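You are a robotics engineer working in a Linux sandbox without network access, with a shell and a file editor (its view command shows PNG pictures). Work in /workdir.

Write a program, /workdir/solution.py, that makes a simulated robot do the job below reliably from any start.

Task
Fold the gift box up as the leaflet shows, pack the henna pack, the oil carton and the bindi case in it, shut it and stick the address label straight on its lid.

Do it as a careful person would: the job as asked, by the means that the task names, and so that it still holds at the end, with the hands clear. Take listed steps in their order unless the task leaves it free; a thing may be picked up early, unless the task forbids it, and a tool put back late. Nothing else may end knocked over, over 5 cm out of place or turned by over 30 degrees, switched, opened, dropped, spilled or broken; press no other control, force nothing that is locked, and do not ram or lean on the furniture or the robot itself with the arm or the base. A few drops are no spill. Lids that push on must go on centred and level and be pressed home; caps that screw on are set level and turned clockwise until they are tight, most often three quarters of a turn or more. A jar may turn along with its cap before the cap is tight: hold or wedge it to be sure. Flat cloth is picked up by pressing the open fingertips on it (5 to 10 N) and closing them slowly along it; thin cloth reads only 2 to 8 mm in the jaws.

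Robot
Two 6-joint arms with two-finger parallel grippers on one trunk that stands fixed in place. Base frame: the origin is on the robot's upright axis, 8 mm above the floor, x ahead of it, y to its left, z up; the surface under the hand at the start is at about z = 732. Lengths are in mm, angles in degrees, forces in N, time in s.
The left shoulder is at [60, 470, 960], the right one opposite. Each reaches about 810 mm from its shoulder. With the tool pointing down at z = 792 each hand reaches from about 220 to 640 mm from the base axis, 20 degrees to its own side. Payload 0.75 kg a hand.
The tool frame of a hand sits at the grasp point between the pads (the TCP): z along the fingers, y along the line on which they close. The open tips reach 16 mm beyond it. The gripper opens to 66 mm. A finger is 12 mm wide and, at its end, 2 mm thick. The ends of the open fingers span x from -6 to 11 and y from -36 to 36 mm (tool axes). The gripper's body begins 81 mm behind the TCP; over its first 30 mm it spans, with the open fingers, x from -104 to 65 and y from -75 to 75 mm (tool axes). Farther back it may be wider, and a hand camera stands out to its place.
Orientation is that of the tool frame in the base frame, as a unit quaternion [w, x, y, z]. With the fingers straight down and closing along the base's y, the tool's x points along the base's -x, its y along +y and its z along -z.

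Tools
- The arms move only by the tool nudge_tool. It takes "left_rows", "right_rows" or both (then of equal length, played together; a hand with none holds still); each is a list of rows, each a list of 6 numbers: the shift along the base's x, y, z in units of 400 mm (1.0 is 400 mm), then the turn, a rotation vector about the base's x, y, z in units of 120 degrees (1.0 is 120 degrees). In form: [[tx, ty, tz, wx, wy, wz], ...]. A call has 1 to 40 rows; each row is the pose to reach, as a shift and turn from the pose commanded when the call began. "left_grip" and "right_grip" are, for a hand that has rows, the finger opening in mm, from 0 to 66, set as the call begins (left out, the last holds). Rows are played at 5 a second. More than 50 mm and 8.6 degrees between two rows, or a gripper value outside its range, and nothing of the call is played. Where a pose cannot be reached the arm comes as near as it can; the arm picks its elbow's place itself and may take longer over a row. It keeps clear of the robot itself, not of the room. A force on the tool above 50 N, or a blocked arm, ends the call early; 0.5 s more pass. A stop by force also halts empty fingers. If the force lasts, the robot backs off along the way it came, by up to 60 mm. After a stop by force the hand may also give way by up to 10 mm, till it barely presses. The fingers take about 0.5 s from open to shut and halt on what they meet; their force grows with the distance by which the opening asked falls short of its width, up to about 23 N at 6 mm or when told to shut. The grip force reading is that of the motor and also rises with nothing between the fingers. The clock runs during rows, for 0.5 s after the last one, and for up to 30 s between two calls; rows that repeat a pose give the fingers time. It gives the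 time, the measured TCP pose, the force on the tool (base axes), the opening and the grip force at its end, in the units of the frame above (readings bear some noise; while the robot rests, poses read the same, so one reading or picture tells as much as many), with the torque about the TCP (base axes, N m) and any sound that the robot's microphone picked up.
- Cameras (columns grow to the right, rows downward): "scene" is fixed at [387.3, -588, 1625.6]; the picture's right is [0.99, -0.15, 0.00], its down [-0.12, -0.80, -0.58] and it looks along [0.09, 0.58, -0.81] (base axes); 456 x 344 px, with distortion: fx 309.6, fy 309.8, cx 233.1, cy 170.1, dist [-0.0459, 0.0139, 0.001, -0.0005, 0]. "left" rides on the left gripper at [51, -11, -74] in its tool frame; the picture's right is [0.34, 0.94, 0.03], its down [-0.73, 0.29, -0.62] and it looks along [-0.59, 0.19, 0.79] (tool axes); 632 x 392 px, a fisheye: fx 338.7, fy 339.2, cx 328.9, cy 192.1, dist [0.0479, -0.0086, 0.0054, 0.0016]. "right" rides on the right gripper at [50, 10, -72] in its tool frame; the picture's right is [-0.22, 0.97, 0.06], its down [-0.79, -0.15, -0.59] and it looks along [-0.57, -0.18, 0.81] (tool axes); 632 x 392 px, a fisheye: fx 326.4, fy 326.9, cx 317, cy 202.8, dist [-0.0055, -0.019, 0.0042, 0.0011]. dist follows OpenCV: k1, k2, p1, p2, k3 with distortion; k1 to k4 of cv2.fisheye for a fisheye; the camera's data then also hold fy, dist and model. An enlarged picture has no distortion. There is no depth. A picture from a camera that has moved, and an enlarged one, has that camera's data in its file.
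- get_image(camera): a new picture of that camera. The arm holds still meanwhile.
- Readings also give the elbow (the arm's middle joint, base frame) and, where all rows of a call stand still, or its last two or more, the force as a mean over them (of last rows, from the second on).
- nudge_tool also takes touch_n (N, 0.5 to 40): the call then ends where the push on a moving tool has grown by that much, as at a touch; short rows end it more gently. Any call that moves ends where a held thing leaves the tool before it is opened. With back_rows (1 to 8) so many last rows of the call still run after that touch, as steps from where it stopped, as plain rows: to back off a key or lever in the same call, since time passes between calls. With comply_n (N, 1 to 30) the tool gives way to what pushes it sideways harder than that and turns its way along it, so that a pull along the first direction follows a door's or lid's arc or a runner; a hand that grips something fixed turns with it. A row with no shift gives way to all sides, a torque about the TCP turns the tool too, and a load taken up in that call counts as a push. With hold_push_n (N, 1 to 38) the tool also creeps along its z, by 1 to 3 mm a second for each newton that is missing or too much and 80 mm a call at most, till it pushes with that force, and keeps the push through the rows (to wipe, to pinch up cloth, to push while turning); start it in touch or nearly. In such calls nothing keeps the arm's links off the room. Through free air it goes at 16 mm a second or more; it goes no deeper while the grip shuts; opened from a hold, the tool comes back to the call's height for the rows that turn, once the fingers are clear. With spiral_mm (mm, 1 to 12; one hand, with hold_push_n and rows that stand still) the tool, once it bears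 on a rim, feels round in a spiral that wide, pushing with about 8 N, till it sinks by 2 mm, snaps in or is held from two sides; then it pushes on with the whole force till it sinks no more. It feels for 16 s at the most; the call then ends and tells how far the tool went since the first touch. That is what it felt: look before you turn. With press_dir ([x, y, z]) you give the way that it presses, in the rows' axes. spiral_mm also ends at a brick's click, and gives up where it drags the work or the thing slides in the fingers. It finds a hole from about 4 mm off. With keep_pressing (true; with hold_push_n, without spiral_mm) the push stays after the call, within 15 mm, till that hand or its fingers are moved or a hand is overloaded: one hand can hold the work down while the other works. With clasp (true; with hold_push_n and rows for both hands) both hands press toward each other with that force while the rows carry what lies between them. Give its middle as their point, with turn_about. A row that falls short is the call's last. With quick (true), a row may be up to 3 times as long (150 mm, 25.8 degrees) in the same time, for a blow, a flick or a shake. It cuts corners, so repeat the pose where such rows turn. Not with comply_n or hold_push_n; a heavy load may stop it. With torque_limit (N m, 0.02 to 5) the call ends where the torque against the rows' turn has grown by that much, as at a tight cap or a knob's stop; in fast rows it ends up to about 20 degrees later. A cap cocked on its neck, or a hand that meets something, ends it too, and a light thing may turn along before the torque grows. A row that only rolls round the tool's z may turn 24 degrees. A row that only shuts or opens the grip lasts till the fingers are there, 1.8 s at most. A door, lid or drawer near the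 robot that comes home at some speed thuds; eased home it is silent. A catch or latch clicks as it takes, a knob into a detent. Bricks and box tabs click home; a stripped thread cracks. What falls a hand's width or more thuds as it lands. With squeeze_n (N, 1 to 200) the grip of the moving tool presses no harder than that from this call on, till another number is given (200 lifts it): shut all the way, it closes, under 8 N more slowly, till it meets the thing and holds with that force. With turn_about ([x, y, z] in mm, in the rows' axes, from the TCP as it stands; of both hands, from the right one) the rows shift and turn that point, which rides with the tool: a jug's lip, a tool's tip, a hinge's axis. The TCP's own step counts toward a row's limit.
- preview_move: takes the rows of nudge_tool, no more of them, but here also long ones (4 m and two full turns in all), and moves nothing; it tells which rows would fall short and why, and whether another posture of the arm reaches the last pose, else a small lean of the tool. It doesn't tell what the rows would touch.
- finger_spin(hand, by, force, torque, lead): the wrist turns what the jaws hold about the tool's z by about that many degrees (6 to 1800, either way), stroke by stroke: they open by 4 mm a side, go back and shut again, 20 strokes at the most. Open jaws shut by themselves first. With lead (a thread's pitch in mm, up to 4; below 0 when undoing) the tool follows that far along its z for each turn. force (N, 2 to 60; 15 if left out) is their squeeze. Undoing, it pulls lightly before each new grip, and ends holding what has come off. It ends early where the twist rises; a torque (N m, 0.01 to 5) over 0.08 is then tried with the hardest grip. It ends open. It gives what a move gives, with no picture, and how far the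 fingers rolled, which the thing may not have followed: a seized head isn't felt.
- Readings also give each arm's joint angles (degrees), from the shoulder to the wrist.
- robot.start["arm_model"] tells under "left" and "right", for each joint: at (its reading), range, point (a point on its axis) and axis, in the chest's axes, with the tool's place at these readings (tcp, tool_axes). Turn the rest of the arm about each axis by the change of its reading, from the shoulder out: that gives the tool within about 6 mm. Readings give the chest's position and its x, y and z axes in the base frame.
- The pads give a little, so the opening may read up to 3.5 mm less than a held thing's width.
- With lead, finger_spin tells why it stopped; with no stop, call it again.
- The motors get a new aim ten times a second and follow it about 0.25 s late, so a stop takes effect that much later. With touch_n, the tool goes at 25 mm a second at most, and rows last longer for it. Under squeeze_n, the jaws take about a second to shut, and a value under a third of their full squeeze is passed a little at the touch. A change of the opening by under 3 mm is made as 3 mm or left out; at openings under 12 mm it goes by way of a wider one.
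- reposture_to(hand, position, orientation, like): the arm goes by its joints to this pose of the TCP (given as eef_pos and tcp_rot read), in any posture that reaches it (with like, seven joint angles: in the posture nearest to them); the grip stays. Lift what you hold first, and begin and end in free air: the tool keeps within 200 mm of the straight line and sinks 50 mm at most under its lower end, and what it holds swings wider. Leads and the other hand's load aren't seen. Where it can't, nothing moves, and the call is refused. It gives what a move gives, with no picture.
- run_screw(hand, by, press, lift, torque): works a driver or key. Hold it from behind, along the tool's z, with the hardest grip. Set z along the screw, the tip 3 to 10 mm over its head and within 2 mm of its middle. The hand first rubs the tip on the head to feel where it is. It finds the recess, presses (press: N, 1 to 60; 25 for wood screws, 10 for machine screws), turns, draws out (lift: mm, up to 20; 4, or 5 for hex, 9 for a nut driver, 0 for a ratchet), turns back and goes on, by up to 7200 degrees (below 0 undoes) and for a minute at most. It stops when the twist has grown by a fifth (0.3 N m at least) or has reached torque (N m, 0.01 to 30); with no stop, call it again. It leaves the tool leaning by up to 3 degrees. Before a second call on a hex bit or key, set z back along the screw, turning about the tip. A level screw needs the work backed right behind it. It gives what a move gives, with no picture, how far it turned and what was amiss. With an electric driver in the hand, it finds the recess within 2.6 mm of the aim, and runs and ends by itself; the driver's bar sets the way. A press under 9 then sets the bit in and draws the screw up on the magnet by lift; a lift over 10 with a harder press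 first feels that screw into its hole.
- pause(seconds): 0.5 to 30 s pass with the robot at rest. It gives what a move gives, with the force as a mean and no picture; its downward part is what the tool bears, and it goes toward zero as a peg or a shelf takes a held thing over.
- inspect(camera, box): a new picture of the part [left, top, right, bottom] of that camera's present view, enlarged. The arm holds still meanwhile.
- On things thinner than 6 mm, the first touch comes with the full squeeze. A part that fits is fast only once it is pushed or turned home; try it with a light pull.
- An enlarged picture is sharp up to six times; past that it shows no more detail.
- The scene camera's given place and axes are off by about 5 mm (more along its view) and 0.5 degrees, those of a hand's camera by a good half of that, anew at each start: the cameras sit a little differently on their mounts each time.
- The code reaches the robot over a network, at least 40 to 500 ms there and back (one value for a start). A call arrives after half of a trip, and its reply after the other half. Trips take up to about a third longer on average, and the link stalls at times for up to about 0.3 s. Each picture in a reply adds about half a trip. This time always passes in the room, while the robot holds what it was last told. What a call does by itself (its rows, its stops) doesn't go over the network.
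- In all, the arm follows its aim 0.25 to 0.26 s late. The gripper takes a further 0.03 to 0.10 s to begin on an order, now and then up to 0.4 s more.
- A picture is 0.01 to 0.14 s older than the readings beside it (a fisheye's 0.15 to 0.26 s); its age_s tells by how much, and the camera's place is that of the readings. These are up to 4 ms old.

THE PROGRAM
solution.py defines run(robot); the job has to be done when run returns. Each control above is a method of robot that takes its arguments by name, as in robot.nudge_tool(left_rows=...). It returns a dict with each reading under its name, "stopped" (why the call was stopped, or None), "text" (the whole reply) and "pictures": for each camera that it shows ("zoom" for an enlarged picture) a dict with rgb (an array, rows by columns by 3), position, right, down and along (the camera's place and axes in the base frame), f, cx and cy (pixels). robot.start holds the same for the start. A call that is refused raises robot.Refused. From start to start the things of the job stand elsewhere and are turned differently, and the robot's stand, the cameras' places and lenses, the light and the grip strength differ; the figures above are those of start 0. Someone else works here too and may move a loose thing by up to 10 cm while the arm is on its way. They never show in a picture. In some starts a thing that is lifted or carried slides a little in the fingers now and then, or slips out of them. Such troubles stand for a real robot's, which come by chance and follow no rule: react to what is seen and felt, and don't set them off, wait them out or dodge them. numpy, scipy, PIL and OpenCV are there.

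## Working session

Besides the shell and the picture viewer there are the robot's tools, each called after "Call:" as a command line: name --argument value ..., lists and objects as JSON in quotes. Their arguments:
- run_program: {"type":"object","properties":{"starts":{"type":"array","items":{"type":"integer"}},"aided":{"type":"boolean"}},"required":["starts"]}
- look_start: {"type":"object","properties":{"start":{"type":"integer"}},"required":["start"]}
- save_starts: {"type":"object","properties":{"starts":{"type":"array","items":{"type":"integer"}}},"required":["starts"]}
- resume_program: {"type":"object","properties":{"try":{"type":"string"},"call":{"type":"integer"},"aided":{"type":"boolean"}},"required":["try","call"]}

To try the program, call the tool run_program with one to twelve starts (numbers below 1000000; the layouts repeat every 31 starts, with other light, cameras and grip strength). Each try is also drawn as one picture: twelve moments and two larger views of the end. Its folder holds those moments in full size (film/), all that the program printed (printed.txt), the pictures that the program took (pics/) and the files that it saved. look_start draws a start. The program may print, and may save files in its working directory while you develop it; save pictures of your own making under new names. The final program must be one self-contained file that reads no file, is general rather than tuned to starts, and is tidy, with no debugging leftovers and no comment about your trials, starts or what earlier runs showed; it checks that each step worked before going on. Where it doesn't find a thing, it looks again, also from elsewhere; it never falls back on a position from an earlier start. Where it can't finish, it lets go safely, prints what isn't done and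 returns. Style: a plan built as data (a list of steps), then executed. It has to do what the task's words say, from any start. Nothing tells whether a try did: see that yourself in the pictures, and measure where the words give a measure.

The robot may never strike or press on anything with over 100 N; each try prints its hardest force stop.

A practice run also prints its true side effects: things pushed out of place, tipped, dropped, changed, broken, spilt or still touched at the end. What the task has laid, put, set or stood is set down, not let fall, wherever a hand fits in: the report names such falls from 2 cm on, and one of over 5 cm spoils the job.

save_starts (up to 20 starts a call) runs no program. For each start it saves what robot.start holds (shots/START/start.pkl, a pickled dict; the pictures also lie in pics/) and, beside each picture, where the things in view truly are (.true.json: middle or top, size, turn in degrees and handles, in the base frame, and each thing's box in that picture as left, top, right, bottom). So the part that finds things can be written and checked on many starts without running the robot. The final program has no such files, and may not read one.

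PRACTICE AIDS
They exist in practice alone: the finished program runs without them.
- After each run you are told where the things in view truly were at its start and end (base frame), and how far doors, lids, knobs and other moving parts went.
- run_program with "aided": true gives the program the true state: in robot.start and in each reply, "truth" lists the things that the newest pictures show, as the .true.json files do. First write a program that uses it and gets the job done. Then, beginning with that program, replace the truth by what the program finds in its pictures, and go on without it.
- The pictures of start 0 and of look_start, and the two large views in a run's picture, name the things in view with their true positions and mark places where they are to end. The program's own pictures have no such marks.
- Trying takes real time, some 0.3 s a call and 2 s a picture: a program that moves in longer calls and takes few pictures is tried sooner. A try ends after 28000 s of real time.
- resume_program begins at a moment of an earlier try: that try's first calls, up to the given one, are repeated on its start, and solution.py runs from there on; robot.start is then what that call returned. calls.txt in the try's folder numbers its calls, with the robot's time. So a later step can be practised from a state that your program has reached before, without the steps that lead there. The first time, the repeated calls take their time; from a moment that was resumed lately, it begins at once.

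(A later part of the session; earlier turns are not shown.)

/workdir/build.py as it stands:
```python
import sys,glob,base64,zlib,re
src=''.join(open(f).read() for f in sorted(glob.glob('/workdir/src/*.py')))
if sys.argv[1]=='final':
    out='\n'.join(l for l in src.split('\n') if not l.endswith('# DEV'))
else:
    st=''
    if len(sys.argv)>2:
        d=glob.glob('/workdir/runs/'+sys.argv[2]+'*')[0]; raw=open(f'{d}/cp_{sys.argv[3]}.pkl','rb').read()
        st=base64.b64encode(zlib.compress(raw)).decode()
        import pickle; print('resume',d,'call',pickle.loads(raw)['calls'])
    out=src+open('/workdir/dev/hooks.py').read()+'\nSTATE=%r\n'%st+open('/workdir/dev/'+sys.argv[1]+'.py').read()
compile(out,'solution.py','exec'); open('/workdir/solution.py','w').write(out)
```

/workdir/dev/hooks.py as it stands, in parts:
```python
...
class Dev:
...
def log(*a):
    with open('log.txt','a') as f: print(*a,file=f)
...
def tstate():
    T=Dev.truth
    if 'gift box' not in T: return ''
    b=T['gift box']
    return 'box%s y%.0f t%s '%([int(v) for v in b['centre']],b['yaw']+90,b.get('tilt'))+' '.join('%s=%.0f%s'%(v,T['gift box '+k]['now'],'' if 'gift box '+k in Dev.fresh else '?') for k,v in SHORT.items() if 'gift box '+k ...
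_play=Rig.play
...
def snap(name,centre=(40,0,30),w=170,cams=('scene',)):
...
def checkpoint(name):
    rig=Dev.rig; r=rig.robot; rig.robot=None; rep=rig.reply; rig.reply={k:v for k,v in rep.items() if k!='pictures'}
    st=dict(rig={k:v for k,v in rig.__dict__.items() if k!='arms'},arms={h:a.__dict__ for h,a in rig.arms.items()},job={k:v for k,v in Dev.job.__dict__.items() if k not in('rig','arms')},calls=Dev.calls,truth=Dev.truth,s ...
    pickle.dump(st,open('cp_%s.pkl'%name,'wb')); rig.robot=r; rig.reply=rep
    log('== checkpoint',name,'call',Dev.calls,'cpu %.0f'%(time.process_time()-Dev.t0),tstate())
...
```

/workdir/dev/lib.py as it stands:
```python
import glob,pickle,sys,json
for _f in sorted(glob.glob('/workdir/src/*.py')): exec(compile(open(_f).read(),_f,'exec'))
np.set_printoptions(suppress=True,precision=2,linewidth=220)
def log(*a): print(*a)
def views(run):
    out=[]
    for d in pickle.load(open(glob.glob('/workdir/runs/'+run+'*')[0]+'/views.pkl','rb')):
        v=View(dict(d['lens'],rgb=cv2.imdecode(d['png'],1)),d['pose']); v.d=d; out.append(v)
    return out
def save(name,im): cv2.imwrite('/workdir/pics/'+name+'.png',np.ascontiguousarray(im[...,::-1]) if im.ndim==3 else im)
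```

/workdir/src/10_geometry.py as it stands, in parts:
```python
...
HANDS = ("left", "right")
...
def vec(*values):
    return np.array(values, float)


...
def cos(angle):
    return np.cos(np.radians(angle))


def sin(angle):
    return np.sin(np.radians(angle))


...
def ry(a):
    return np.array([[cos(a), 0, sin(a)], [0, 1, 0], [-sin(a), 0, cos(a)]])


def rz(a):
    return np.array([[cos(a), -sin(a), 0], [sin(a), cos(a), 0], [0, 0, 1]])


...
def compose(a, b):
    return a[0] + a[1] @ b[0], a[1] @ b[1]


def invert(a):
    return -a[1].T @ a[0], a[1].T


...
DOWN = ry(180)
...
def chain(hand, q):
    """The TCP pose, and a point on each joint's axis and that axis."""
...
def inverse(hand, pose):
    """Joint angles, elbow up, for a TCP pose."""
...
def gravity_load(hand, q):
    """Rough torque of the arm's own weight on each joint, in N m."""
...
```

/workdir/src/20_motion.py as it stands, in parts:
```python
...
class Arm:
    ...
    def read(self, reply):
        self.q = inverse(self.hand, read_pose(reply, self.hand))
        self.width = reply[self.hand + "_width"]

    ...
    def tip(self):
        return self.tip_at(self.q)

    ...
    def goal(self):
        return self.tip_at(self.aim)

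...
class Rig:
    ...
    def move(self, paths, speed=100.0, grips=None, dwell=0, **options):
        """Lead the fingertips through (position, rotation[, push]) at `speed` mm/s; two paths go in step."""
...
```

```bash
cd /workdir && ./L "" 60 400
```

```text
runs/013_start1
08:42
right hand would fall short: row 29, 30, 31, 32, 33, 34, 35, 36, 37, 38, 39, 40 (row 29: the arm would meet the robot's body; short by 4.0 mm and 0.0 degrees; no clear posture reaches the last pose from here)
down 0 0 tip [232.   0. 745.] wrist [232.   0. 960.] (row 29: the arm would meet the robot's body; short by 4.0 mm and 0.0 
down -150 0 tip [ 232. -150.  745.] wrist [ 232. -150.  960.] (row 29: the arm would meet the robot's body; short by 4.0 mm and 0.0 
down 0 60 tip [184.   0. 805.] wrist [ 184.    0. 1020.] (row 37: the arm would meet the robot's body; short by 8.0 mm and 0.0 
down 0 150 tip [160.   0. 895.] wrist [ 160.    0. 1110.] h
r90 0 0 tip [244.   0. 745.] wrist [244.  -0. 960.] (row 27: the arm would meet the robot's body; short by 8.0 mm and 0.0 
r90 -150 0 tip [ 244. -150.  745.] wrist [ 244. -150.  960.] (row 27: the arm would meet the robot's body; short by 8.0 mm and 0.0 
r90 0 60 tip [220.   0. 805.] wrist [ 220.   -0. 1020.] (row 31: the arm would meet the robot's body; short by 5.0 mm and 0.0 
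r90 0 150 tip [160.   0. 895.] wrist [ 160.   -0. 1110.] h
r180 0 0 tip [226.   0. 745.] wrist [226.  -0. 960.] (row 30: the arm would meet the robot's body; short by 4.0 mm and 0.0 
r180 -150 0 tip [ 226. -150.  745.] wrist [ 226. -150.  960.] (row 30: the arm would meet the robot's body; short by 4.0 mm and 0.0 
r180 0 60 tip [208.   0. 805.] wrist [ 208.   -0. 1020.] (row 33: the arm would meet the robot's body; short by 4.0 mm and 0.0 
r180 0 150 tip [160.   0. 895.] wrist [ 160.   -0. 1110.] h
t20 r90 0 0 tip [280.   0. 745.] wrist [206.  -0. 947.] (row 21: the arm would meet the robot's body; short by 7.0 mm and 0.0 
t20 r90 -150 0 tip [ 280. -150.  745.] wrist [ 206. -150.  947.] (row 21: the arm would meet the robot's body; short by 7.0 mm and 0.0 
t20 r90 0 60 tip [244.   0. 805.] wrist [ 170.   -0. 1007.] (row 27: the arm would meet the robot's body; short by 5.0 mm and 0.0 
t20 r90 0 150 tip [160.   0. 895.] wrist [  86.   -0. 1097.] h
t35 r90 0 0 tip [298.   0. 745.] wrist [174.  -0. 921.] (row 18: the arm would meet the robot's body; short by 6.0 mm and 0.0 
t35 r90 -150 0 tip [ 298. -150.  745.] wrist [ 174. -150.  921.] (row 18: the arm would meet the robot's body; short by 6.0 mm and 0.0 
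t35 r90 0 60 tip [286.   0. 805.] wrist [162.  -0. 981.] (row 20: the arm would meet the robot's body; short by 4.0 mm and 0.0 
t35 r90 0 150 tip [160.   0. 895.] wrist [  36.   -0. 1071.] h
t35 r0 0 0 tip [280.   0. 745.] wrist [156.   0. 921.] (row 21: the arm would meet the robot's body; short by 7.0 mm and 0.0 
t35 r0 -150 0 tip [ 280. -150.  745.] wrist [ 156. -150.  921.] (row 21: the arm would meet the robot's body; short by 7.0 mm and 0.0 
t35 r0 0 60 tip [214.   0. 805.] wrist [ 90.   0. 981.] (row 32: the arm would meet the robot's body; short by 8.0 mm and 0.0 
t35 r0 0 150 tip [160.   0. 895.] wrist [  36.    0. 1071.] h
t55 r90 0 0 tip [358.   0. 745.] wrist [181.  -0. 868.] (row 8: the arm would meet the robot's body; short by 5.0 mm and 0.0 d
t55 r90 -150 0 tip [ 352. -150.  745.] wrist [ 175. -150.  868.] (row 9: the arm would meet the robot's body; short by 6.0 mm and 0.0 d
t55 r90 0 60 tip [310.   0. 805.] wrist [133.  -0. 928.] (row 16: the arm would meet the robot's body; short by 4.0 mm and 0.0 
t55 r90 0 150 tip [160.   0. 895.] wrist [ -17.   -0. 1018.] h
t35 l45 0 0 tip [400.   0. 745.] wrist [ 312. -153.  870.] (row 1: the arm can't take that pose from this posture; short by 151.0
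t35 l45 -150 0 tip [ 400. -150.  745.] wrist [ 312. -303.  870.] (row 1: the arm can't take that pose from this posture; short by 133.0
t35 l45 0 60 tip [400.   0. 805.] wrist [ 312. -153.  930.] (row 1: the arm can't take that pose from this posture; short by 108.0
t35 l45 0 150 tip [370.   0. 895.] wrist [ 282. -153. 1020.] (row 6: joint 6 at its end (1 is at the shoulder); short by 8.0 mm and
t60 l60 0 0 tip [400.   0. 745.] wrist [ 307. -187.  799.] (row 1: joint 4 at its end (1 is at the shoulder); short by 112.0 mm a
t60 l60 -150 0 tip [ 322. -150.  745.] wrist [ 229. -337.  799.] (row 14: the arm would meet the robot's body; short by 7.0 mm and 0.0 
t60 l60 0 60 tip [400.   0. 805.] wrist [ 307. -187.  859.] (row 1: joint 4 at its end (1 is at the shoulder); short by 94.0 mm an
t60 l60 0 150 tip [400.   0. 895.] wrist [ 307. -187.  949.] (row 1: joint 4 at its end (1 is at the shoulder); short by 86.0 mm an
t-20 r90 0 0 tip [400.   0. 745.] wrist [474.  -0. 947.] (row 1: joint 2 at its end (1 is at the shoulder); short by 31.0 mm an
t-20 r90 -150 0 tip [ 208. -150.  745.] wrist [ 282. -150.  947.] (row 33: the arm would meet the robot's body; short by 6.0 mm and 0.0 
t-20 r90 0 60 tip [400.   0. 805.] wrist [ 474.   -0. 1007.] (row 1: joint 2 at its end (1 is at the shoulder); short by 25.0 mm an
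t-20 r90 0 150 tip [400.   0. 895.] wrist [ 474.   -0. 1097.] (row 1: the arm is stretched; short by 40.0 mm and 7.0 degrees; anothe
```

```bash
cd /workdir && sed -i "s/'%s=%.0f%s'%(v,T/'%s=%.1f%s'%(v,T/" dev/hooks.py && cat > dev/e3.py <<'E'
def experiment(job):
    rig=job.rig
    RL=rz(-90)@ry(-50)@DOWN
    def Lp(z,F=(0,0,0)): return [(vec(10,35,3+z)-RL@vec(10,0,0),RL,vec(*F))]
    def R(x,z,tilt,F=(0,0,0)):
        RR=ry(-tilt)@rz(90)@DOWN
        f=RR@vec(0,33,0)
        return [(vec(x,-30,z)-f,RR,vec(*F))]
    def where():
        p,r=compose(invert(job.box),job.arms['right'].tip); e=p+r@vec(0,33,0)-vec(-51.6,0,1.5); a=Dev.truth['gift box front wall']['now']
        log('      edge radial %.1f above mid-card %.1f'%(e@vec(-cos(a),0,sin(a)),e@vec(sin(a),0,cos(a))))
    job.move(left=Lp(50),right=R(-107,30,7),grips={'right':66,'left':66})
    job.move(30,left=Lp(0),right=R(-107,5,7))
    job.move(10,left=Lp(0,(0,0,-22)),right=R(-107,0.3,7))
    job.move(10,right=R(-103.7,0.,7))
    job.move(10,left=Lp(0,(-7,0,-22)),right=R(-103.7,0.,7,(15,0,0)));where()
    def E(a,f=15): return R(-51.6-52.1*cos(a),52.1*sin(a),7,(f*cos(a),0,-f*sin(a)))
    for a in (3,6,9,12,15,18,21,25,30,35,40,50,60):
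        job.move(15,right=E(a)); where()
        if np.linalg.norm(job.arms['right'].tip[0]-job.arms['right'].goal[0])>20: return
    snap('b',(0,0,20),cams=['left','right'])
    job.move(15,right=E(60,0),left=Lp(0,(0,0,-20)))
    job.move(30,right=R(-110,50,10))
    snap('c',(0,0,20),cams=['left','right'])
    job.move(30,right=R(-110,4,20))
    def A(a,r=44): return R(-51.6-r*cos(a)-1.5*sin(a),1.5+r*sin(a)-1.5*cos(a),20-a/5)
    job.move(30,right=A(5))
    for a in (70,90,110,130):
        job.move(30,right=sum([A(b) for b in range(20,a+1,10)],[]))
        job.move(60,right=sum([A(b) for b in range(a-10,19,-10)],[]))
        rig.robot.pause(seconds=10); log('paused',tstate())
    snap('d',(0,0,20),cams=['left','right'])
E
python3 build.py e3 006 cal
```

```text
resume /workdir/runs/006_start1 call 45
```

Call:
resume_program --try "006_start1" --call 45 --aided true

```text
start 1: the program ran to its end; ended at 107 s after 17 calls; force stops 0; side effects: bk box is still touched; picture: runs/014_start1/film.png
truly, at the start (base frame, mm): gift box middle [384.0, 35.0, 745.0], turned -93.0 degrees; henna pack middle [612.0, 349.0, 759.0], turned 135.0 degrees; gift box inside top [388.0, 34.0, 746.0], turned -93.0 degrees; oil carton middle [575.0, 295.0, 761.0], turned 101.0 degrees; bindi case middle [511.0, 272.0, 759.0], turned 57.0 degrees; address label middle [411.0, -401.0, 818.0], turned -70.0 degrees; gift box left inner wall middle [394.0, 208.0, 745.0], turned to -0.0 degrees (shut 90.0, open 0.0); gift box left wall top middle [392.0, 179.0, 745.0], turned to -0.0 degrees (shut 90.0, open 0.0); gift box left outer wall middle [390.0, 149.0, 745.0], turned to -0.0 degrees (shut 90.0, open 0.0); gift box left front ear middle [313.0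, 146.0, 745.0], turned to -0.0 degrees (shut 90.0, open 0.0); gift box right front ear middle [301.0, -68.0, 745.0], turned to -0.0 degrees (shut 90.0, open 0.0); gift box left back ear middle [466.0, 137.0, 745.0], turned to 0.0 degrees (shut 90.0, open 0.0); gift box right outer wall middle [377.0, -80.0, 745.0], turned to -0.0 degrees (shut 90.0, open 0.0); gift box right wall top middle [376.0, -110.0, 745.0], turned to -0.0 degrees (shut 90.0, open 0.0); gift box front wall middle [306.0, 39.0, 745.0], turned to 0.0 degrees (shut 90.0, open 0.0); gift box right inner wall middle [374.0, -139.0, 745.0], turned to -0.0 degrees (shut 90.0, open 0.0)
truly, at the end (base frame, mm): gift box middle [384.0, 34.0, 745.0], turned -93.0 degrees; henna pack middle [612.0, 349.0, 759.0], turned 135.0 degrees; gift box inside top [388.0, 34.0, 746.0], turned -93.0 degrees; oil carton middle [575.0, 295.0, 761.0], turned 101.0 degrees; bindi case middle [511.0, 272.0, 759.0], turned 57.0 degrees; address label middle [411.0, -401.0, 818.0], turned -70.0 degrees; gift box front wall middle [307.0, 38.0, 746.0], turned to 2.8 degrees (shut 90.0, open 0.0); gift box right front ear middle [302.0, -69.0, 746.0], turned to -0.0 degrees (shut 90.0, open 0.0); gift box right outer wall middle [378.0, -81.0, 745.0], turned to 0.0 degrees (shut 90.0, open 0.0); gift box left outer wall middle [390.0, 149.0, 745.0], turned to 0.0 degrees (shut 90.0, open 0.0); gift box back wall middle [462.0, 30.0, 745.0], turned to 0.0 degrees (shut 90.0, open 0.0); gift box left front ear middle [313.0, 145.0, 746.0], turned to -0.0 degrees (shut 90.0, open 0.0); gift box right wall top middle [377.0, -110.0, 745.0], turned to -0.0 degrees (shut 90.0, open 0.0); gift box left back ear middle [466.0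, 137.0, 745.0], turned to 0.0 degrees (shut 90.0, open 0.0); gift box left wall top middle [392.0, 179.0, 745.0], turned to -0.0 degrees (shut 90.0, open 0.0); gift box right back ear middle [455.0, -77.0, 745.0], turned to 0.0 degrees (shut 90.0, open 0.0)
truly, parts that move: gift box left inner wall turns from 90 (shut) to 0 (open) degrees: -0 at the start, -0 to -0 on the way, -0 at the end; gift box left wall top turns from 90 (shut) to 0 (open) degrees: -0 at the start, -0 to -0 on the way, -0 at the end; gift box left outer wall turns from 90 (shut) to 0 (open) degrees: -0 at the start, -0 to -0 on the way, 0 at the end; gift box left front ear turns from 90 (shut) to 0 (open) degrees: -0 at the start, -0 to -0 on the way, -0 at the end; gift box right front ear turns from 90 (shut) to 0 (open) degrees: -0 at the start, -0 to -0 on the way, -0 at the end; gift box left back ear turns from 90 (shut) to 0 (open) degrees: 0 at the start, 0 to 0 on the way, 0 at the end; gift box right outer wall turns from 90 (shut) to 0 (open) degrees: -0 at the start, -0 to -0 on the way, 0 at the end; gift box right wall top turns from 90 (shut) to 0 (open) degrees: -0 at the start, -0 to -0 on the way, -0 at the end
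END box[384, 34, 745] y-3 t0 F=2.8
```

```bash
cd /workdir && COLS=2 W=600 ./L
```

```text
runs/014_start1
08:43
#46 L [10 29 61] e[-0.7 0.4 -1.6] F[-3 2 2] w66 R [-74 -30 34] e[-0.4 -0.3 0.4] F[-3 -6 1] w66 | box[384, 35, 745] y-3 t0   
#47 L [10 29 11] e[-0.1 -1.8 1.1] F[-3 2 4] w66 R [-74 -30 9] e[-0.6 0.4 0.4] F[1 2 2] w66 | box[384, 35, 745] y-3 t0   
#48 L [10 29 11] e[-0.3 -1.4 0.3] F[2 -1 30] w66 R [-74 -30 4] e[-0.9 -0.1 0.3] F[1 -0 1] w66 | box[384, 35, 745] y-3 t0   
#49 R [-71 -30 4] e[-0.9 0.5 0.3] F[-4 -6 1] w66 | box[384, 35, 745] y-3 t0   
#50 L [10 29 11] e[-16 -10.8 0.1] F[5 -2 34] w66 R [-71 -30 4] e[-0.5 1 1.6] F[-17 -6 -3] w66 | box[384, 35, 745] y-3 t0 F=1.8  
#51 R [-71 -30 7] e[-0.6 1 -1 ] F[-13 1 -3] w66 | box[384, 35, 745] y-3 t0 F=1.9  
#52 R [-71 -30 9] e[-0.6 0.8 -3.1] F[-11 6 -3] w66 | box[384, 35, 745] y-3 t0 F=2.6  
#53 R [-70 -30 12] e[-0.6 0.8 -4.7] F[-11 5 -4] w66 | box[384, 35, 745] y-3 t0 F=3.8  
#54 R [-70 -30 15] e[-1.2 0.8 -5.6] F[-10 7 -4] w66 | box[384, 34, 745] y-3 t0 F=5.6  
#55 R [-69 -30 18] e[-1.6 0.5 -6.1] F[-10 7 -4] w66 | box[384, 34, 745] y-3 t0 F=8.0  
#56 R [-68 -30 20] e[-2.4 0.5 -8.2] F[-10 4 -5] w66 | box[384, 34, 745] y-3 t0 F=8.6  
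#57 R [-67 -30 23] e[-3 0.8 -8.6] F[-11 4 -5] w66 | box[384, 34, 745] y-3 t0 F=10.6  
#58 R [-66 -30 26] e[-3.7 0.4 -11 ] F[-10 5 -5] w66 | box[384, 34, 745] y-3 t0 F=12.1  
#59 R [-64 -30 30] e[-5.3 0.2 -12.2] F[-10 5 -5] w66 | box[384, 34, 745] y-3 t0 F=14.9  
#60 R [-62 -30 34] e[-7.3 0.2 -14.5] F[-9 7 -4] w66 | box[384, 34, 745] y-3 t0 F=16.9  
#61 R [-59 -30 38] e[-1.3 -4.7 -15.7] F[-4 -2 0] w66 | box[384, 34, 745] y-3 t0 F=2.8  
#62 R [-52 -30 44] e[18.2 -19.2 -20.2] F[-6 -8 2] w66 | box[384, 34, 745] y-3 t0 F=2.8  
```

```bash
cd /workdir && grep edge runs/014_start1/log.txt; python3 - <<'E'
import pickle,numpy as np
for run in ('014','011'):
  r=pickle.load(open(f'/workdir/runs/{run}_start1/rec.pkl','rb'))
  for x in r[:18 if run=='014' else 8]: o=x['o']; print(x['call'],o['clock'],o['left_contact_force'],o['left_ft_torque'],np.round(x['arms']['left']['tip'][0],1),np.round(x['arms']['left']['q']-x['arms']['left']['aim'],1),o['right_contact_force'],o['right_ft_torque'])
E
```

```text
      edge radial 52.6 above mid-card -1.6
      edge radial 52.6 above mid-card -1.5
      edge radial 52.4 above mid-card -1.5
      edge radial 52.0 above mid-card -1.6
      edge radial 52.3 above mid-card -1.5
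      edge radial 52.2 above mid-card -1.5
      edge radial 52.3 above mid-card -1.5
      edge radial 52.3 above mid-card -1.2
      edge radial 51.7 above mid-card -1.5
      edge radial 51.9 above mid-card -1.0
      edge radial 51.9 above mid-card -1.1
      edge radial 42.0 above mid-card 14.2
      edge radial 16.1 above mid-card 17.4
46 86.6 [-2.6, 2.2, 1.7] [0.05, 0.0, 0.02] [398.   64.  803.8] [ 0.1  0.   0.2  0.2 -0.2 -0.3] [-3.8, -6.0, 1.1] [0.07, 0.01, -0.06]
47 89.2 [-2.9, 2.6, 4.0] [-0.01, 0.05, -0.03] [398.5  61.7 756.4] [ 0.1  0.1 -0.3 -0.1  0.3  0.1] [1.4, 1.5, 1.5] [-0.03, 0.06, -0.03]
48 91.0 [2.1, -1.4, 29.6] [-0.22, -0.17, 0.08] [398.3  62.1 755.6] [ 0.1  0.1 -0.1  0.3  0.2 -0.5] [0.5, -0.3, 1.2] [-0.06, 0.06, 0.01]
49 92.2 [1.5, -1.3, 29.7] [-0.2, -0.13, 0.06] [398.3  62.1 755.6] [ 0.1  0.1 -0.1  0.3  0.2 -0.5] [-4.0, -5.3, 1.3] [-0.02, 0.07, -0.08]
50 93.6 [4.5, -2.6, 33.7] [-0.23, -0.73, 0.27] [382.1  53.6 755.5] [ 1.6  0.1  0.2  0.1  1.2 -1. ] [-17.5, -4.6, -2.8] [0.11, 0.24, -0.02]
51 94.6 [4.0, -2.3, 34.3] [-0.2, -0.73, 0.25] [382.   53.6 755.5] [ 1.6  0.1  0.3  0.3  1.1 -1.3] [-13.1, 1.8, -3.1] [0.01, 0.21, -0.05]
52 95.6 [2.8, -3.1, 34.4] [-0.23, -0.77, 0.16] [382.   53.6 755.5] [ 1.6  0.2  0.2  0.2  1.3 -1.3] [-10.2, 6.4, -3.4] [0.11, 0.29, -0.12]
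53 96.6 [3.6, -1.9, 34.9] [-0.23, -0.75, 0.19] [381.9  53.6 755.6] [ 1.6  0.1  0.3  0.2  1.3 -1.3] [-10.4, 5.2, -3.7] [0.1, 0.14, -0.19]
54 97.6 [2.7, -3.5, 33.6] [-0.22, -0.73, 0.22] [381.9  53.6 755.6] [ 1.6  0.1  0.3  0.2  1.3 -1.3] [-9.8, 7.7, -4.4] [0.11, 0.24, -0.11]
55 98.6 [3.8, -3.9, 34.4] [-0.2, -0.71, 0.26] [381.9  53.6 755.6] [ 1.6  0.1  0.3  0.2  1.3 -1.3] [-9.2, 7.1, -4.0] [0.09, 0.23, -0.16]
56 99.6 [2.9, -3.0, 34.2] [-0.23, -0.74, 0.2] [381.9  53.6 755.6] [ 1.6  0.1  0.3  0.2  1.3 -1.3] [-9.4, 4.6, -5.1] [0.16, 0.2, -0.19]
57 100.6 [2.4, -2.9, 33.8] [-0.22, -0.75, 0.2] [381.9  53.6 755.6] [ 1.6  0.1  0.3  0.2  1.3 -1.3] [-11.2, 4.7, -4.8] [0.17, 0.06, -0.19]
58 101.8 [4.1, -3.0, 35.2] [-0.22, -0.75, 0.26] [381.9  53.6 755.6] [ 1.6  0.1  0.3  0.2  1.3 -1.3] [-10.2, 5.6, -4.9] [0.15, 0.03, -0.22]
59 103.0 [3.5, -2.1, 33.9] [-0.21, -0.75, 0.22] [381.9  53.6 755.6] [ 1.6  0.1  0.3  0.2  1.3 -1.3] [-9.5, 5.3, -5.3] [0.19, 0.0, -0.2]
60 104.2 [3.2, -3.1, 34.2] [-0.25, -0.72, 0.23] [381.9  53.6 755.6] [ 1.6  0.1  0.3  0.2  1.3 -1.3] [-8.8, 7.4, -4.1] [0.11, 0.12, -0.2]
61 105.4 [3.8, -3.0, 35.1] [-0.25, -0.81, 0.18] [381.8  53.6 755.6] [ 1.6  0.1  0.3  0.2  1.3 -1.3] [-4.4, -1.9, 0.2] [-0.02, -0.15, -0.03]
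62 107.0 [4.8, -1.4, 33.0] [-0.5, -0.51, 0.05] [383.5  54.7 755.9] [ 1.4  0.1  0.3  0.1  1.2 -1. ] [-6.3, -7.9, 1.8] [0.15, -0.29, 0.19]
46 86.6 [-2.7, 2.6, 1.6] [0.04, -0.01, 0.03] [392.3  53.9 803.6] [-0.1  0.1  0.2  0.2  0.1 -0.3] [-3.5, -4.9, 1.3] [0.01, 0.04, -0.08]
47 89.2 [-3.8, 4.4, 5.2] [0.03, 0.01, 0.03] [392.2  51.7 755.8] [ 0.   0.1 -0.3 -0.4  0.5  0.2] [0.5, -0.9, 1.6] [-0.04, 0.05, -0.03]
48 90.8 [3.8, -2.0, 26.6] [-0.24, 0.13, -0.47] [392.5  51.8 755. ] [ 0.1  0.1 -0.1  0.4  0.2 -0.9] [-0.3, -0.5, 1.9] [-0.06, 0.04, 0.0]
49 92.1 [4.5, -1.9, 26.9] [-0.2, 0.1, -0.45] [392.5  51.8 755. ] [ 0.   0.2 -0.3  0.1  0.4 -0.6] [-4.1, -4.9, 1.1] [0.03, -0.01, -0.02]
50 93.3 [11.0, -2.7, 28.8] [-0.15, 0.13, -0.58] [392.6  51.9 755. ] [ 0.   0.1 -0.1  0.4  0.2 -0.9] [-7.8, 0.9, -2.7] [-0.09, 0.15, 0.0]
51 94.5 [9.4, -3.2, 27.4] [-0.1, 0.11, -0.54] [392.6  51.9 755. ] [ 0.   0.1 -0.1  0.4  0.2 -0.9] [-7.0, 4.7, -4.1] [0.02, 0.15, 0.03]
52 95.7 [8.1, -3.4, 29.5] [-0.05, 0.04, -0.41] [392.6  51.9 755. ] [ 0.1  0.1 -0.1  0.4  0.2 -0.8] [-7.4, 1.0, -4.2] [0.11, 0.03, -0.14]
53 97.3 [7.7, -2.0, 31.2] [-0.03, -0.03, -0.36] [392.5  51.9 755. ] [ 0.1  0.1 -0.1  0.4  0.2 -0.8] [1.9, 1.2, -3.7] [0.1, 0.01, 0.01]
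```

```bash
cd /workdir && cat > dev/t8.py <<'E'
exec(open('/workdir/dev/lib.py').read())
for hand in HANDS:
    D=[];T=[];G=[]
    for run in ('008','009','010','011','012','014'):
        for x in pickle.load(open(f'/workdir/runs/{run}_start1/rec.pkl','rb')):
            o=x['o']
            if o['stopped'] or 'out of reach' in o['text']: break
            a=x['arms'][hand]; (p,r),pts,ax=chain(hand,a['q'])
            F=vec(*o.get(hand+'_mean force',o[hand+'_contact_force'])); M=vec(*o[hand+'_ft_torque'])
            T.append(-(np.sum(np.cross(p-pts,F)*ax,1)/1000+ax@M)); D.append(inverse(hand,a['cmd'])-a['q']); G.append(gravity_load(hand,a['q']))
    D,T,G=map(np.array,(D,T,G)); print(hand,len(D))
    for j in range(6):
        A=np.c_[T[:,j],G[:,j],np.ones(len(D))]; c=np.linalg.lstsq(A,D[:,j],rcond=None)[0]
        print(j,c.round(3),'res',np.std(A@c-D[:,j]).round(2),'T range',T[:,j].min().round(1),T[:,j].max().round(1),'D',D[:,j].min().round(1),D[:,j].max().round(1))
E
python3 dev/t8.py
```

```text
Traceback (most recent call last):
  File "/workdir/dev/t8.py", line 5, in <module>
    for x in pickle.load(open(f'/workdir/runs/{run}_start1/rec.pkl','rb')):
                         ~~~~^^^^^^^^^^^^^^^^^^^^^^^^^^^^^^^^^^^^^^^^^^^^
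FileNotFoundError: [Errno 2] No such file or directory: '/workdir/runs/008_start1/rec.pkl'
```

```bash
cd /workdir && sed -i "s/('008','009',/(/" dev/t8.py && python3 dev/t8.py
```

```text
left 109
0 [ 0.46  0.   -0.02] res 0.41 T range -1.4 3.0 D -0.6 1.3
1 [ 0.21  0.08 -1.29] res 0.13 T range -0.0 19.3 D -1.0 3.4
2 [ 0.29  0.01 -0.45] res 0.12 T range -1.1 11.5 D -1.3 2.7
3 [0.84 0.74 0.28] res 0.13 T range -3.4 0.3 D -2.7 0.7
4 [ 0.63 -1.25 -0.18] res 0.17 T range -3.1 1.0 D -1.6 0.6
5 [   1.98 -318.44   -0.71] res 0.15 T range -0.1 0.5 D -0.6 1.0
right 109
0 [0.75 0.   0.03] res 0.39 T range -7.2 1.5 D -4.8 0.8
1 [ 0.34 -0.07 -0.63] res 0.54 T range -3.8 7.5 D -2.7 0.9
2 [ 0.34 -0.19  0.26] res 0.24 T range -4.7 2.6 D -1.6 0.5
3 [ 0.83 -1.23 -0.04] res 0.31 T range -2.8 0.5 D -2.7 1.0
4 [ 0.17 -0.04 -0.01] res 0.35 T range -3.5 1.5 D -1.2 0.7
5 [ 2.96 -4.54 -0.08] res 0.32 T range -0.2 0.1 D -1.2 1.0
```

```bash
cd /workdir && python3 -c "import matplotlib; print(matplotlib.__version__)"; cat >> dev/lib.py <<'E'
def scatter(sets,w=330,h=260,title=''):
    im=np.full((h,w,3),255,np.uint8); al=np.vstack([np.c_[x,y] for x,y in sets]); lo,hi=al.min(0),al.max(0); hi=hi+1e-6
    f=lambda p:(int(15+(p[0]-lo[0])/(hi[0]-lo[0])*(w-30)),int(h-15-(p[1]-lo[1])/(hi[1]-lo[1])*(h-30)))
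    cv2.line(im,f((lo[0],0)),f((hi[0],0)),(200,200,200)); cv2.line(im,f((0,lo[1])),f((0,hi[1])),(200,200,200))
    for (x,y),c in zip(sets,[(255,0,0),(0,0,255),(0,160,0),(200,120,0)]):
        for p in zip(x,y): cv2.circle(im,f(p),2,c,-1)
    cv2.putText(im,'%s x %.1f..%.1f y %.1f..%.1f'%(title,lo[0],hi[0],lo[1],hi[1]),(3,12),0,.4,(0,0,0)); return im
E
cat > dev/t8.py <<'E'
exec(open('/workdir/dev/lib.py').read())
S={}
for hand in HANDS:
    D=[];T=[];G=[]
    for run in ('010','011','012','014'):
        for x in pickle.load(open(f'/workdir/runs/{run}_start1/rec.pkl','rb')):
            o=x['o']
            if o['stopped'] or 'out of reach' in o['text']: break
            a=x['arms'][hand]; (p,r),pts,ax=chain(hand,a['q'])
            F=vec(*o.get(hand+'_mean force',o[hand+'_contact_force'])); M=vec(*o[hand+'_ft_torque']); g=gravity_load(hand,a['q'])
            T.append(-(np.sum(np.cross(p-pts,F)*ax,1)/1000+ax@M)); D.append(inverse(hand,a['cmd'])-a['q']-a['sag']*g)
    S[hand]=np.array(T),np.array(D)
ims=[scatter([(S[h][0][:,j],S[h][1][:,j]) for h in HANDS],400,300,'j%d'%j) for j in range(6)]
save('m',np.vstack([np.hstack(ims[:3]),np.hstack(ims[3:])]))
E
python3 dev/t8.py
```

```text
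Traceback (most recent call last):
  File "<string>", line 1, in <module>
    import matplotlib; print(matplotlib.__version__)
    ^^^^^^^^^^^^^^^^^
ModuleNotFoundError: No module named 'matplotlib'
```

View /workdir/pics/m.png

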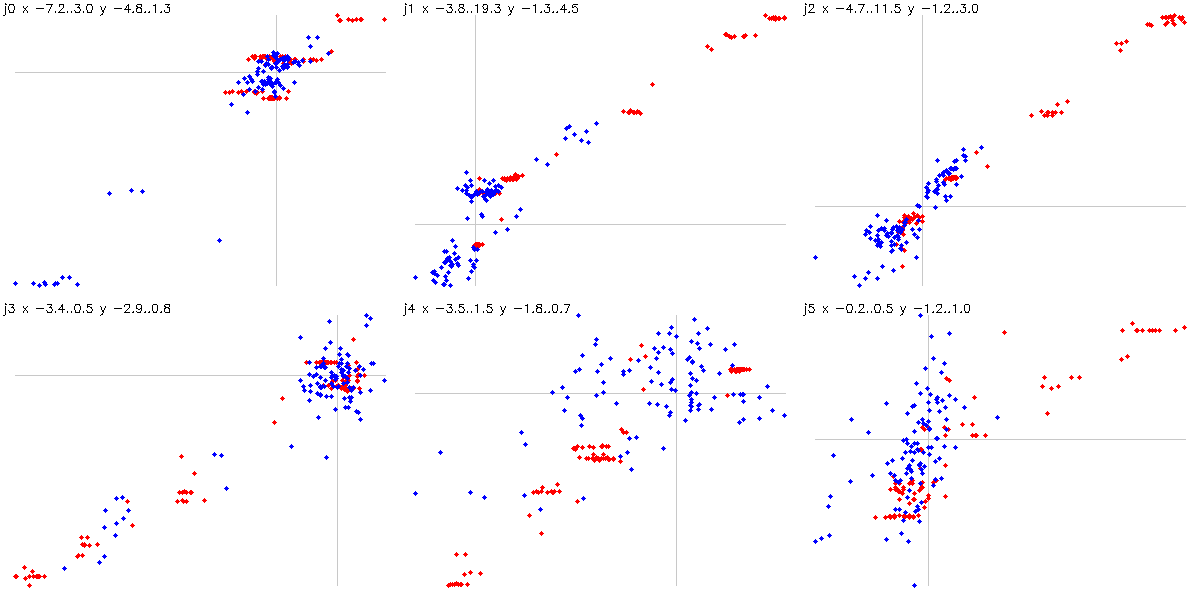

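```bash
cd /workdir && sed -i 's/COMPLIANCE = vec(.*/COMPLIANCE = vec(0.6, 0.21, 0.26, 0.85, 0.5, 1.5)/' src/20_motion.py && python3 - <<'E'
p='/workdir/dev/e3.py'; s=open(p).read()
s=s.replace("def E(a,f=15): return R(-51.6-52.1*cos(a),52.1*sin(a),7,(f*cos(a),0,-f*sin(a)))","""def E(a,f=13):
        t=min(3.3,a/5)
        return R(-51.6-52.1*cos(a)-1.5*sin(a),1.5+52.1*sin(a)-1.5*cos(a),7,(f*cos(a)+t*sin(a),0,t*cos(a)-f*sin(a)))""")
s=s.replace("(15,0,0)","(13,0,0)").replace("-22)","-26)").replace("(-7,0","(-6,0").replace("'      edge","'  edge").replace("(3,6,9,12,15,18,21,25,30,35,40,50,60)","(5,10,15,20,25,30,40,50,60)")
open(p,'w').write(s)
E
python3 build.py e3 006 cal
```

```text
resume /workdir/runs/006_start1 call 45
```

Call:
resume_program --try "006_start1" --call 45 --aided true

```text
start 1: the program ran to its end; ended at 186 s after 36 calls; force stops 0; side effects: bk box is still touched; picture: runs/015_start1/film.png
truly, at the start (base frame, mm): gift box middle [384.0, 35.0, 745.0], turned -93.0 degrees; henna pack middle [612.0, 349.0, 759.0], turned 135.0 degrees; gift box inside top [388.0, 34.0, 746.0], turned -93.0 degrees; oil carton middle [575.0, 295.0, 761.0], turned 101.0 degrees; bindi case middle [511.0, 272.0, 759.0], turned 57.0 degrees; address label middle [411.0, -401.0, 818.0], turned -70.0 degrees; gift box left inner wall middle [394.0, 208.0, 745.0], turned to -0.0 degrees (shut 90.0, open 0.0); gift box left wall top middle [392.0, 179.0, 745.0], turned to -0.0 degrees (shut 90.0, open 0.0); gift box left outer wall middle [390.0, 149.0, 745.0], turned to -0.0 degrees (shut 90.0, open 0.0); gift box left front ear middle [313.0, 146.0, 745.0], turned to -0.0 degrees (shut 90.0, open 0.0); gift box right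 front ear middle [301.0, -68.0, 745.0], turned to -0.0 degrees (shut 90.0, open 0.0); gift box left back ear middle [466.0, 137.0, 745.0], turned to 0.0 degrees (shut 90.0, open 0.0); gift box right outer wall middle [377.0, -80.0, 745.0], turned to -0.0 degrees (shut 90.0, open 0.0); gift box right wall top middle [376.0, -110.0, 745.0], turned to -0.0 degrees (shut 90.0, open 0.0); gift box front wall middle [306.0, 39.0, 745.0], turned to 0.0 degrees (shut 90.0, open 0.0); gift box right inner wall middle [374.0, -139.0, 745.0], turned to -0.0 degrees (shut 90.0, open 0.0)
truly, at the end (base frame, mm): gift box middle [388.0, 32.0, 745.0], turned -91.0 degrees; henna pack middle [612.0, 349.0, 759.0], turned 135.0 degrees; gift box inside top [392.0, 32.0, 746.0], turned -91.0 degrees; oil carton middle [575.0, 295.0, 761.0], turned 101.0 degrees; bindi case middle [511.0, 272.0, 759.0], turned 57.0 degrees; address label middle [411.0, -401.0, 818.0], turned -70.0 degrees; gift box front wall middle [318.0, 33.0, 763.0], turned to 44.9 degrees (shut 90.0, open 0.0); gift box left outer wall middle [389.0, 147.0, 745.0], turned to 0.0 degrees (shut 90.0, open 0.0); gift box back wall middle [466.0, 31.0, 745.0], turned to 0.0 degrees (shut 90.0, open 0.0); gift box right front ear middle [317.0, -74.0, 762.0], turned to -0.0 degrees (shut 90.0, open 0.0); gift box left back ear middle [466.0, 138.0, 745.0], turned to 0.0 degrees (shut 90.0, open 0.0); gift box left wall top middle [390.0, 177.0, 745.0], turned to -0.0 degrees (shut 90.0, open 0.0); gift box left front ear middle [320.0, 141.0, 762.0], turned to -0.0 degrees (shut 90.0, open 0.0); gift box right outer wall middle [386.0, -83.0, 745.0], turned to 0.0 degrees (shut 90.0, open 0.0); gift box left inner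 wall middle [390.0, 206.0, 745.0], turned to -0.0 degrees (shut 90.0, open 0.0); gift box right wall top middle [386.0, -112.0, 745.0], turned to -0.0 degrees (shut 90.0, open 0.0)
truly, parts that move: gift box left inner wall turns from 90 (shut) to 0 (open) degrees: -0 at the start, -0 to -0 on the way, -0 at the end; gift box left wall top turns from 90 (shut) to 0 (open) degrees: -0 at the start, -0 to -0 on the way, -0 at the end; gift box left outer wall turns from 90 (shut) to 0 (open) degrees: -0 at the start, -0 to -0 on the way, 0 at the end; gift box left front ear turns from 90 (shut) to 0 (open) degrees: -0 at the start, -0 to -0 on the way, -0 at the end; gift box right front ear turns from 90 (shut) to 0 (open) degrees: -0 at the start, -0 to -0 on the way, -0 at the end; gift box left back ear turns from 90 (shut) to 0 (open) degrees: 0 at the start, 0 to 0 on the way, 0 at the end; gift box right outer wall turns from 90 (shut) to 0 (open) degrees: -0 at the start, -0 to -0 on the way, 0 at the end; gift box right wall top turns from 90 (shut) to 0 (open) degrees: -0 at the start, -0 to -0 on the way, -0 at the end
END box[388, 32, 745] y-1 t0 F=44.9
```

```bash
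cd /workdir && COLS=2 W=600 ./L
```

```text
runs/015_start1
08:47
#46 L [10 29 61] e[-1.3 0.2 -1.3] F[-3 2 2] w66 R [-74 -30 34] e[-0.9 -0.5 0.3] F[-4 -6 1] w66 | box[384, 35, 745] y-3 t0   
#47 L [10 29 11] e[0.5 -1.4 0.9] F[-3 2 4] w66 R [-74 -30 9] e[-1.3 0.3 0.1] F[1 1 2] w66 | box[384, 35, 745] y-3 t0   
#48 L [10 29 11] e[-0.4 -1.1 0.3] F[3 -2 27] w66 R [-74 -30 4] e[-1.7 -0.3 -0.3] F[0 -1 1] w66 | box[384, 35, 745] y-3 t0   
#49 R [-71 -30 4] e[-1 0.4 0.7] F[-4 -6 1] w66 | box[384, 35, 745] y-3 t0   
#50 L [10 29 11] e[-13 -9.6 0.2] F[4 -2 29] w66 R [-71 -30 4] e[-0.6 0.8 0.8] F[-12 -2 -3] w66 | box[384, 35, 745] y-3 t0   
  edge radial 52.7 above mid-card -1.3
#51 R [-71 -30 9] e[-0.4 0.7 -2.9] F[-9 1 -4] w66 | box[384, 35, 745] y-3 t0 F=1.4  
  edge radial 52.4 above mid-card -1.2
#52 R [-70 -30 13] e[-0.6 0.7 -2.8] F[-11 1 -4] w66 | box[384, 35, 745] y-3 t0 F=6.3  
  edge radial 52.4 above mid-card -1.1
#53 R [-70 -30 18] e[-1.3 0.9 -4.1] F[-9 5 -5] w66 | box[384, 35, 745] y-3 t0 F=9.9  
  edge radial 52.6 above mid-card -1.1
#54 R [-68 -30 22] e[-1.3 0.6 -4.4] F[-11 1 -5] w66 | box[384, 35, 745] y-3 t0 F=14.4  
  edge radial 52.1 above mid-card -1.1
#55 R [-67 -30 26] e[-2.7 0.7 -6.8] F[-10 3 -5] w66 | box[384, 35, 745] y-3 t0 F=16.6  
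  edge radial 52.4 above mid-card -1.2
#56 R [-65 -30 30] e[-3.4 0.5 -6.9] F[-10 3 -4] w66 | box[384, 35, 745] y-3 t0 F=21.0  
  edge radial 52.3 above mid-card -1.2
#57 R [-60 -30 38] e[-4.5 0.5 -6.7] F[-9 3 -3] w66 | box[384, 34, 745] y-3 t0 F=30.5  
  edge radial 52.1 above mid-card -0.9
#58 R [-53 -30 44] e[-6.6 0.4 -7.4] F[-13 -5 2] w66 | box[384, 34, 745] y-3 t0 F=38.2  
  edge radial 52.1 above mid-card -0.6
#59 R [-46 -30 50] e[-10.8 0.6 -9.8] F[-13 -7 3] w66 | box[384, 34, 745] y-3 t0 F=43.1  
  edge radial 51.9 above mid-card -0.4
  snap 2 b box[384, 34, 745] y-3 t0 F=43.1
#62 L [10 29 11] e[-0.4 0.3 0.3] F[-1 -1 13] w66 R [-46 -30 50] e[9.7 -2.4 2.5] F[1 0 -3] w66 | box[384, 34, 745] y-3 t0 F=19.1  
#63 R [-78 -30 56] e[0.1 0.3 -0.7] F[3 8 -1] w66 | box[384, 34, 745] y-3 t0 F=19.1  
  snap 4 c box[384, 34, 745] y-3 t0 F=19.1
#66 R [-79 -30 15] e[0.3 1 0.4] F[0 0 2] w66 | box[384, 34, 745] y-3 t0 F=19.1  
#67 R [-64 -30 15] e[-0.9 0.3 0.5] F[-2 -6 2] w66 | box[384, 34, 745] y-3 t0 F=19.1  
#68 R [-35 -30 46] e[-7.6 -1.3 -6.2] F[-8 -11 -1] w66 | box[385, 34, 745] y-3 t0 F=61.4  
#69 R [-62 -30 24] e[0.4 -0.4 -2.3] F[2 6 -2] w66 | box[385, 34, 745] y-3 t0 F=28.5  
paused box[385, 34, 745] y-3 t0 F=28.5
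#71 R [-20 -30 47] e[-11.2 3.1 -0.4] F[-9 -11 2] w66 | box[385, 34, 745] y-3 t0 F=76.3  
#72 R [-62 -30 24] e[0.4 0.9 1.3] F[2 4 -0] w66 | box[385, 34, 745] y-3 t0 F=36.7  
paused box[385, 34, 745] y-3 t0 F=36.7
#74 R [-5 -30 42] e[-23.8 10.8 1.7] F[-11 -12 3] w66 | box[385, 34, 745] y-3 t0 F=80.4  
#75 R [-62 -30 24] e[0.3 0.4 0.2] F[2 4 -1] w66 | box[385, 34, 745] y-2 t0 F=41.3  
paused box[385, 34, 745] y-2 t0 F=41.3
#77 R [8 -30 33] e[-34.7 20.8 8.1] F[-15 -14 7] w66 | box[385, 34, 745] y-2 t0 F=83.6  
#78 R [-62 -30 24] e[0.2 0.7 0.4] F[2 4 -1] w66 | box[388, 32, 745] y-1 t0 F=44.9  
paused box[388, 32, 745] y-1 t0 F=44.9
  snap 6 d box[388, 32, 745] y-1 t0 F=44.9
```

```bash
cd /workdir && cat > dev/e3.py <<'E'
def experiment(job):
    rig=job.rig
    RL=rz(-90)@ry(-45)@DOWN
    def Lp(z,F=(0,0,0)): return [(vec(10,45,3+z)-RL@vec(10,0,0),RL,vec(*F))]
    def R(x,z,tilt,F=(0,0,0),half=33):
        RR=ry(-tilt)@rz(90)@DOWN
        f=RR@vec(0,half,0)
        return [(vec(x,-30,z)-f,RR,vec(*F))]
    job.move(left=Lp(50),right=R(-107,30,7),grips={'right':66,'left':66})
    job.move(30,left=Lp(0),right=R(-107,5,7))
    job.move(10,left=Lp(0,(0,0,-26)),right=R(-107,0.3,7))
    for f in (-2,-4,-6,-8,-10,0): job.move(10,left=Lp(0,(f,0,-26)),dwell=3)
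    job.move(30,left=Lp(5)+Lp(0)+Lp(0,(0,0,-28)))
    T=Dev.truth['gift box']
    job.move(10,right=R(-103.7,0.,7))
    job.move(10,right=R(-103.7,0.,7,(13,0,0)))
    def tq(a): return 0.2*min(a,8+.42*a,45)
    def E(a,f=13):
        t=tq(a)
        return R(-51.6-52.1*cos(a)-1.5*sin(a),1.5+52.1*sin(a)-1.5*cos(a),7,(f*cos(a)+t*sin(a),0,t*cos(a)-f*sin(a)))
    job.move(40,right=sum([E(a) for a in range(5,46,5)],[]))
    job.move(40,right=R(-95,30,7)+R(-110,15,7))
    job.move(60,right=R(-110,5,30,half=0),grips={'right':0})
    checkpoint('lifted')
    def A(a,on=1,r=45): 
        t=on*tq(a)*52/r
        return R(-51.6-r*cos(a)-3.5*sin(a),1.5+r*sin(a)-3.5*cos(a),max(0,30-a/4),(t*sin(a),0,t*cos(a)),0)
    job.move(30,right=A(8,0))
    for a in (90,120,150,170):
        job.move(40,right=sum([A(b,min(1,(b-10)/(a-10))) for b in range(20,a+1,10)],[]))
        if a==150: snap('c',(0,0,20),cams=['left','right'])
        job.move(60,right=sum([A(b,max(0,1-(a-b)/30)) for b in range(a-10,19,-10)],[]))
        rig.robot.pause(seconds=10); log('paused',tstate())
    snap('d',(0,0,20),cams=['left','right'])
E
python3 build.py e3 006 cal
```

```text
resume /workdir/runs/006_start1 call 45
```

Call:
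resume_program --try "006_start1" --call 45 --aided true

```text
start 1: the program ran to its end; ended at 114 s after 15 calls; force stops 0; side effects: bk box is still touched; picture: runs/016_start1/film.png
truly, at the start (base frame, mm): gift box middle [384.0, 35.0, 745.0], turned -93.0 degrees; henna pack middle [612.0, 349.0, 759.0], turned 135.0 degrees; gift box inside top [388.0, 34.0, 746.0], turned -93.0 degrees; oil carton middle [575.0, 295.0, 761.0], turned 101.0 degrees; bindi case middle [511.0, 272.0, 759.0], turned 57.0 degrees; address label middle [411.0, -401.0, 818.0], turned -70.0 degrees; gift box left inner wall middle [394.0, 208.0, 745.0], turned to -0.0 degrees (shut 90.0, open 0.0); gift box left wall top middle [392.0, 179.0, 745.0], turned to -0.0 degrees (shut 90.0, open 0.0); gift box left outer wall middle [390.0, 149.0, 745.0], turned to -0.0 degrees (shut 90.0, open 0.0); gift box left front ear middle [313.0, 146.0, 745.0], turned to -0.0 degrees (shut 90.0, open 0.0); gift box right front ear middle [301.0, -68.0, 745.0], turned to -0.0 degrees (shut 90.0, open 0.0); gift box left back ear middle [466.0, 137.0, 745.0], turned to 0.0 degrees (shut 90.0, open 0.0); gift box right outer wall middle [377.0, -80.0, 745.0], turned to -0.0 degrees (shut 90.0, open 0.0); gift box right wall top middle [376.0, -110.0, 745.0], turned to -0.0 degrees (shut 90.0, open 0.0); gift box front wall middle [306.0, 39.0, 745.0], turned to 0.0 degrees (shut 90.0, open 0.0); gift box right inner wall middle [374.0, -139.0, 745.0], turned to -0.0 degrees (shut 90.0, open 0.0)
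truly, at the end (base frame, mm): gift box middle [384.0, 35.0, 745.0], turned -93.0 degrees; henna pack middle [612.0, 349.0, 759.0], turned 135.0 degrees; gift box inside top [388.0, 34.0, 746.0], turned -93.0 degrees; oil carton middle [575.0, 295.0, 761.0], turned 101.0 degrees; bindi case middle [511.0, 272.0, 759.0], turned 57.0 degrees; address label middle [411.0, -401.0, 818.0], turned -70.0 degrees; gift box front wall middle [307.0, 38.0, 745.0], turned to 0.1 degrees (shut 90.0, open 0.0); gift box left outer wall middle [390.0, 149.0, 745.0], turned to 0.0 degrees (shut 90.0, open 0.0); gift box right front ear middle [303.0, -69.0, 745.0], turned to 0.0 degrees (shut 90.0, open 0.0); gift box back wall middle [462.0, 31.0, 745.0], turned to 0.0 degrees (shut 90.0, open 0.0); gift box left back ear middle [466.0, 138.0, 745.0], turned to 0.0 degrees (shut 90.0, open 0.0); gift box left wall top middle [391.0, 179.0, 745.0], turned to -0.0 degrees (shut 90.0, open 0.0); gift box left front ear middle [313.0, 145.0, 745.0], turned to 0.0 degrees (shut 90.0, open 0.0); gift box left inner wall middle [393.0, 208.0, 745.0], turned to -0.0 degrees (shut 90.0, open 0.0); gift box right outer wall middle [379.0, -80.0, 745.0], turned to 0.0 degrees (shut 90.0, open 0.0); gift box left lid wing middle [544.0, 123.0, 745.0], turned to 0.0 degrees (shut 90.0, open 0.0)
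truly, parts that move: gift box left inner wall turns from 90 (shut) to 0 (open) degrees: -0 at the start, -0 to -0 on the way, -0 at the end; gift box left wall top turns from 90 (shut) to 0 (open) degrees: -0 at the start, -0 to -0 on the way, -0 at the end; gift box left outer wall turns from 90 (shut) to 0 (open) degrees: -0 at the start, -0 to -0 on the way, 0 at the end; gift box left front ear turns from 90 (shut) to 0 (open) degrees: -0 at the start, -0 to -0 on the way, 0 at the end; gift box right front ear turns from 90 (shut) to 0 (open) degrees: -0 at the start, -0 to -0 on the way, 0 at the end; gift box left back ear turns from 90 (shut) to 0 (open) degrees: 0 at the start, 0 to 0 on the way, 0 at the end; gift box right outer wall turns from 90 (shut) to 0 (open) degrees: -0 at the start, -0 to -0 on the way, 0 at the end; gift box right wall top turns from 90 (shut) to 0 (open) degrees: -0 at the start, -0 to -0 on the way, -0 at the end
^^
  File "solution.py", line 278, in play
    raise Failed("a move ended early")
<run_path>.Failed: a move ended early

END box[384, 35, 745] y-3 t0
```

```bash
cd /workdir && COLS=2 W=600 ./L
```

```text
runs/016_start1
08:49
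#46 L [10 38 60] e[-0.6 0.1 -1.7] F[-3 2 2] w66 R [-74 -30 34] e[-0.8 -0.1 0.2] F[-4 -6 1] w66 | box[384, 35, 745] y-3 t0   
#47 L [10 38 10] e[-0 -1 0.9] F[-4 4 5] w66 R [-74 -30 9] e[-1.2 0.4 0.4] F[1 2 2] w66 | box[384, 34, 745] y-3 t0   
#48 L [10 38 10] e[0.7 -1.1 0.4] F[6 -5 24] w66 R [-74 -30 4] e[-1.7 -0.4 -0.3] F[0 -1 1] w66 | box[384, 34, 745] y-3 t0   
#49 L [10 38 10] e[0.7 -1 0.3] F[8 -5 25] w66 | box[384, 34, 745] y-3 t0   
#50 L [10 38 10] e[0.7 -1 0.3] F[9 -5 24] w66 | box[384, 34, 745] y-3 t0   
#51 L [10 38 10] e[0.6 -0.9 0.3] F[13 -3 26] w66 | box[384, 34, 745] y-3 t0   
#52 L [10 38 10] e[0.6 -0.9 0.3] F[12 -6 26] w66 | box[384, 34, 745] y-3 t0   
#53 L [10 38 10] e[0.5 -0.9 0.4] F[12 -4 27] w66 | box[384, 34, 745] y-3 t0   
#54 L [10 38 10] e[0.4 -1.1 0.3] F[1 -4 15] w66 | box[384, 34, 745] y-3 t0   
#55 L [10 38 10] e[0.5 0.6 0.4] F[3 -2 27] w66 | box[384, 35, 745] y-3 t0   
#56 R [-71 -30 4] e[-1.1 0.8 0.8] F[-4 -7 2] w66 | box[384, 35, 745] y-3 t0   
#57 R [-71 -30 4] e[-0 0.9 1.2] F[-12 -3 -2] w66 | box[384, 35, 745] y-3 t0   
#58 R [-57 -30 41] e[35.7 -19 -5.7] F[-3 -2 -4] w66 | box[384, 35, 745] y-3 t0   
#59 R [-77 -30 19] e[0.9 0.6 0.7] F[1 1 1] w66 | box[384, 35, 745] y-3 t0   
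#60 R [-110 -30 5] e[13 0.1 5.6] F[1 5 -1] w0 | box[384, 35, 745] y-3 t0   ["right hand out of reach, approached as far as the arm can: row 4 (row 4: the arm would meet the robot's body; short by 16.0 mm and 4.0 degrees)"]
Traceback (most recent call last):
<run_path>.Failed: a move ended early
```

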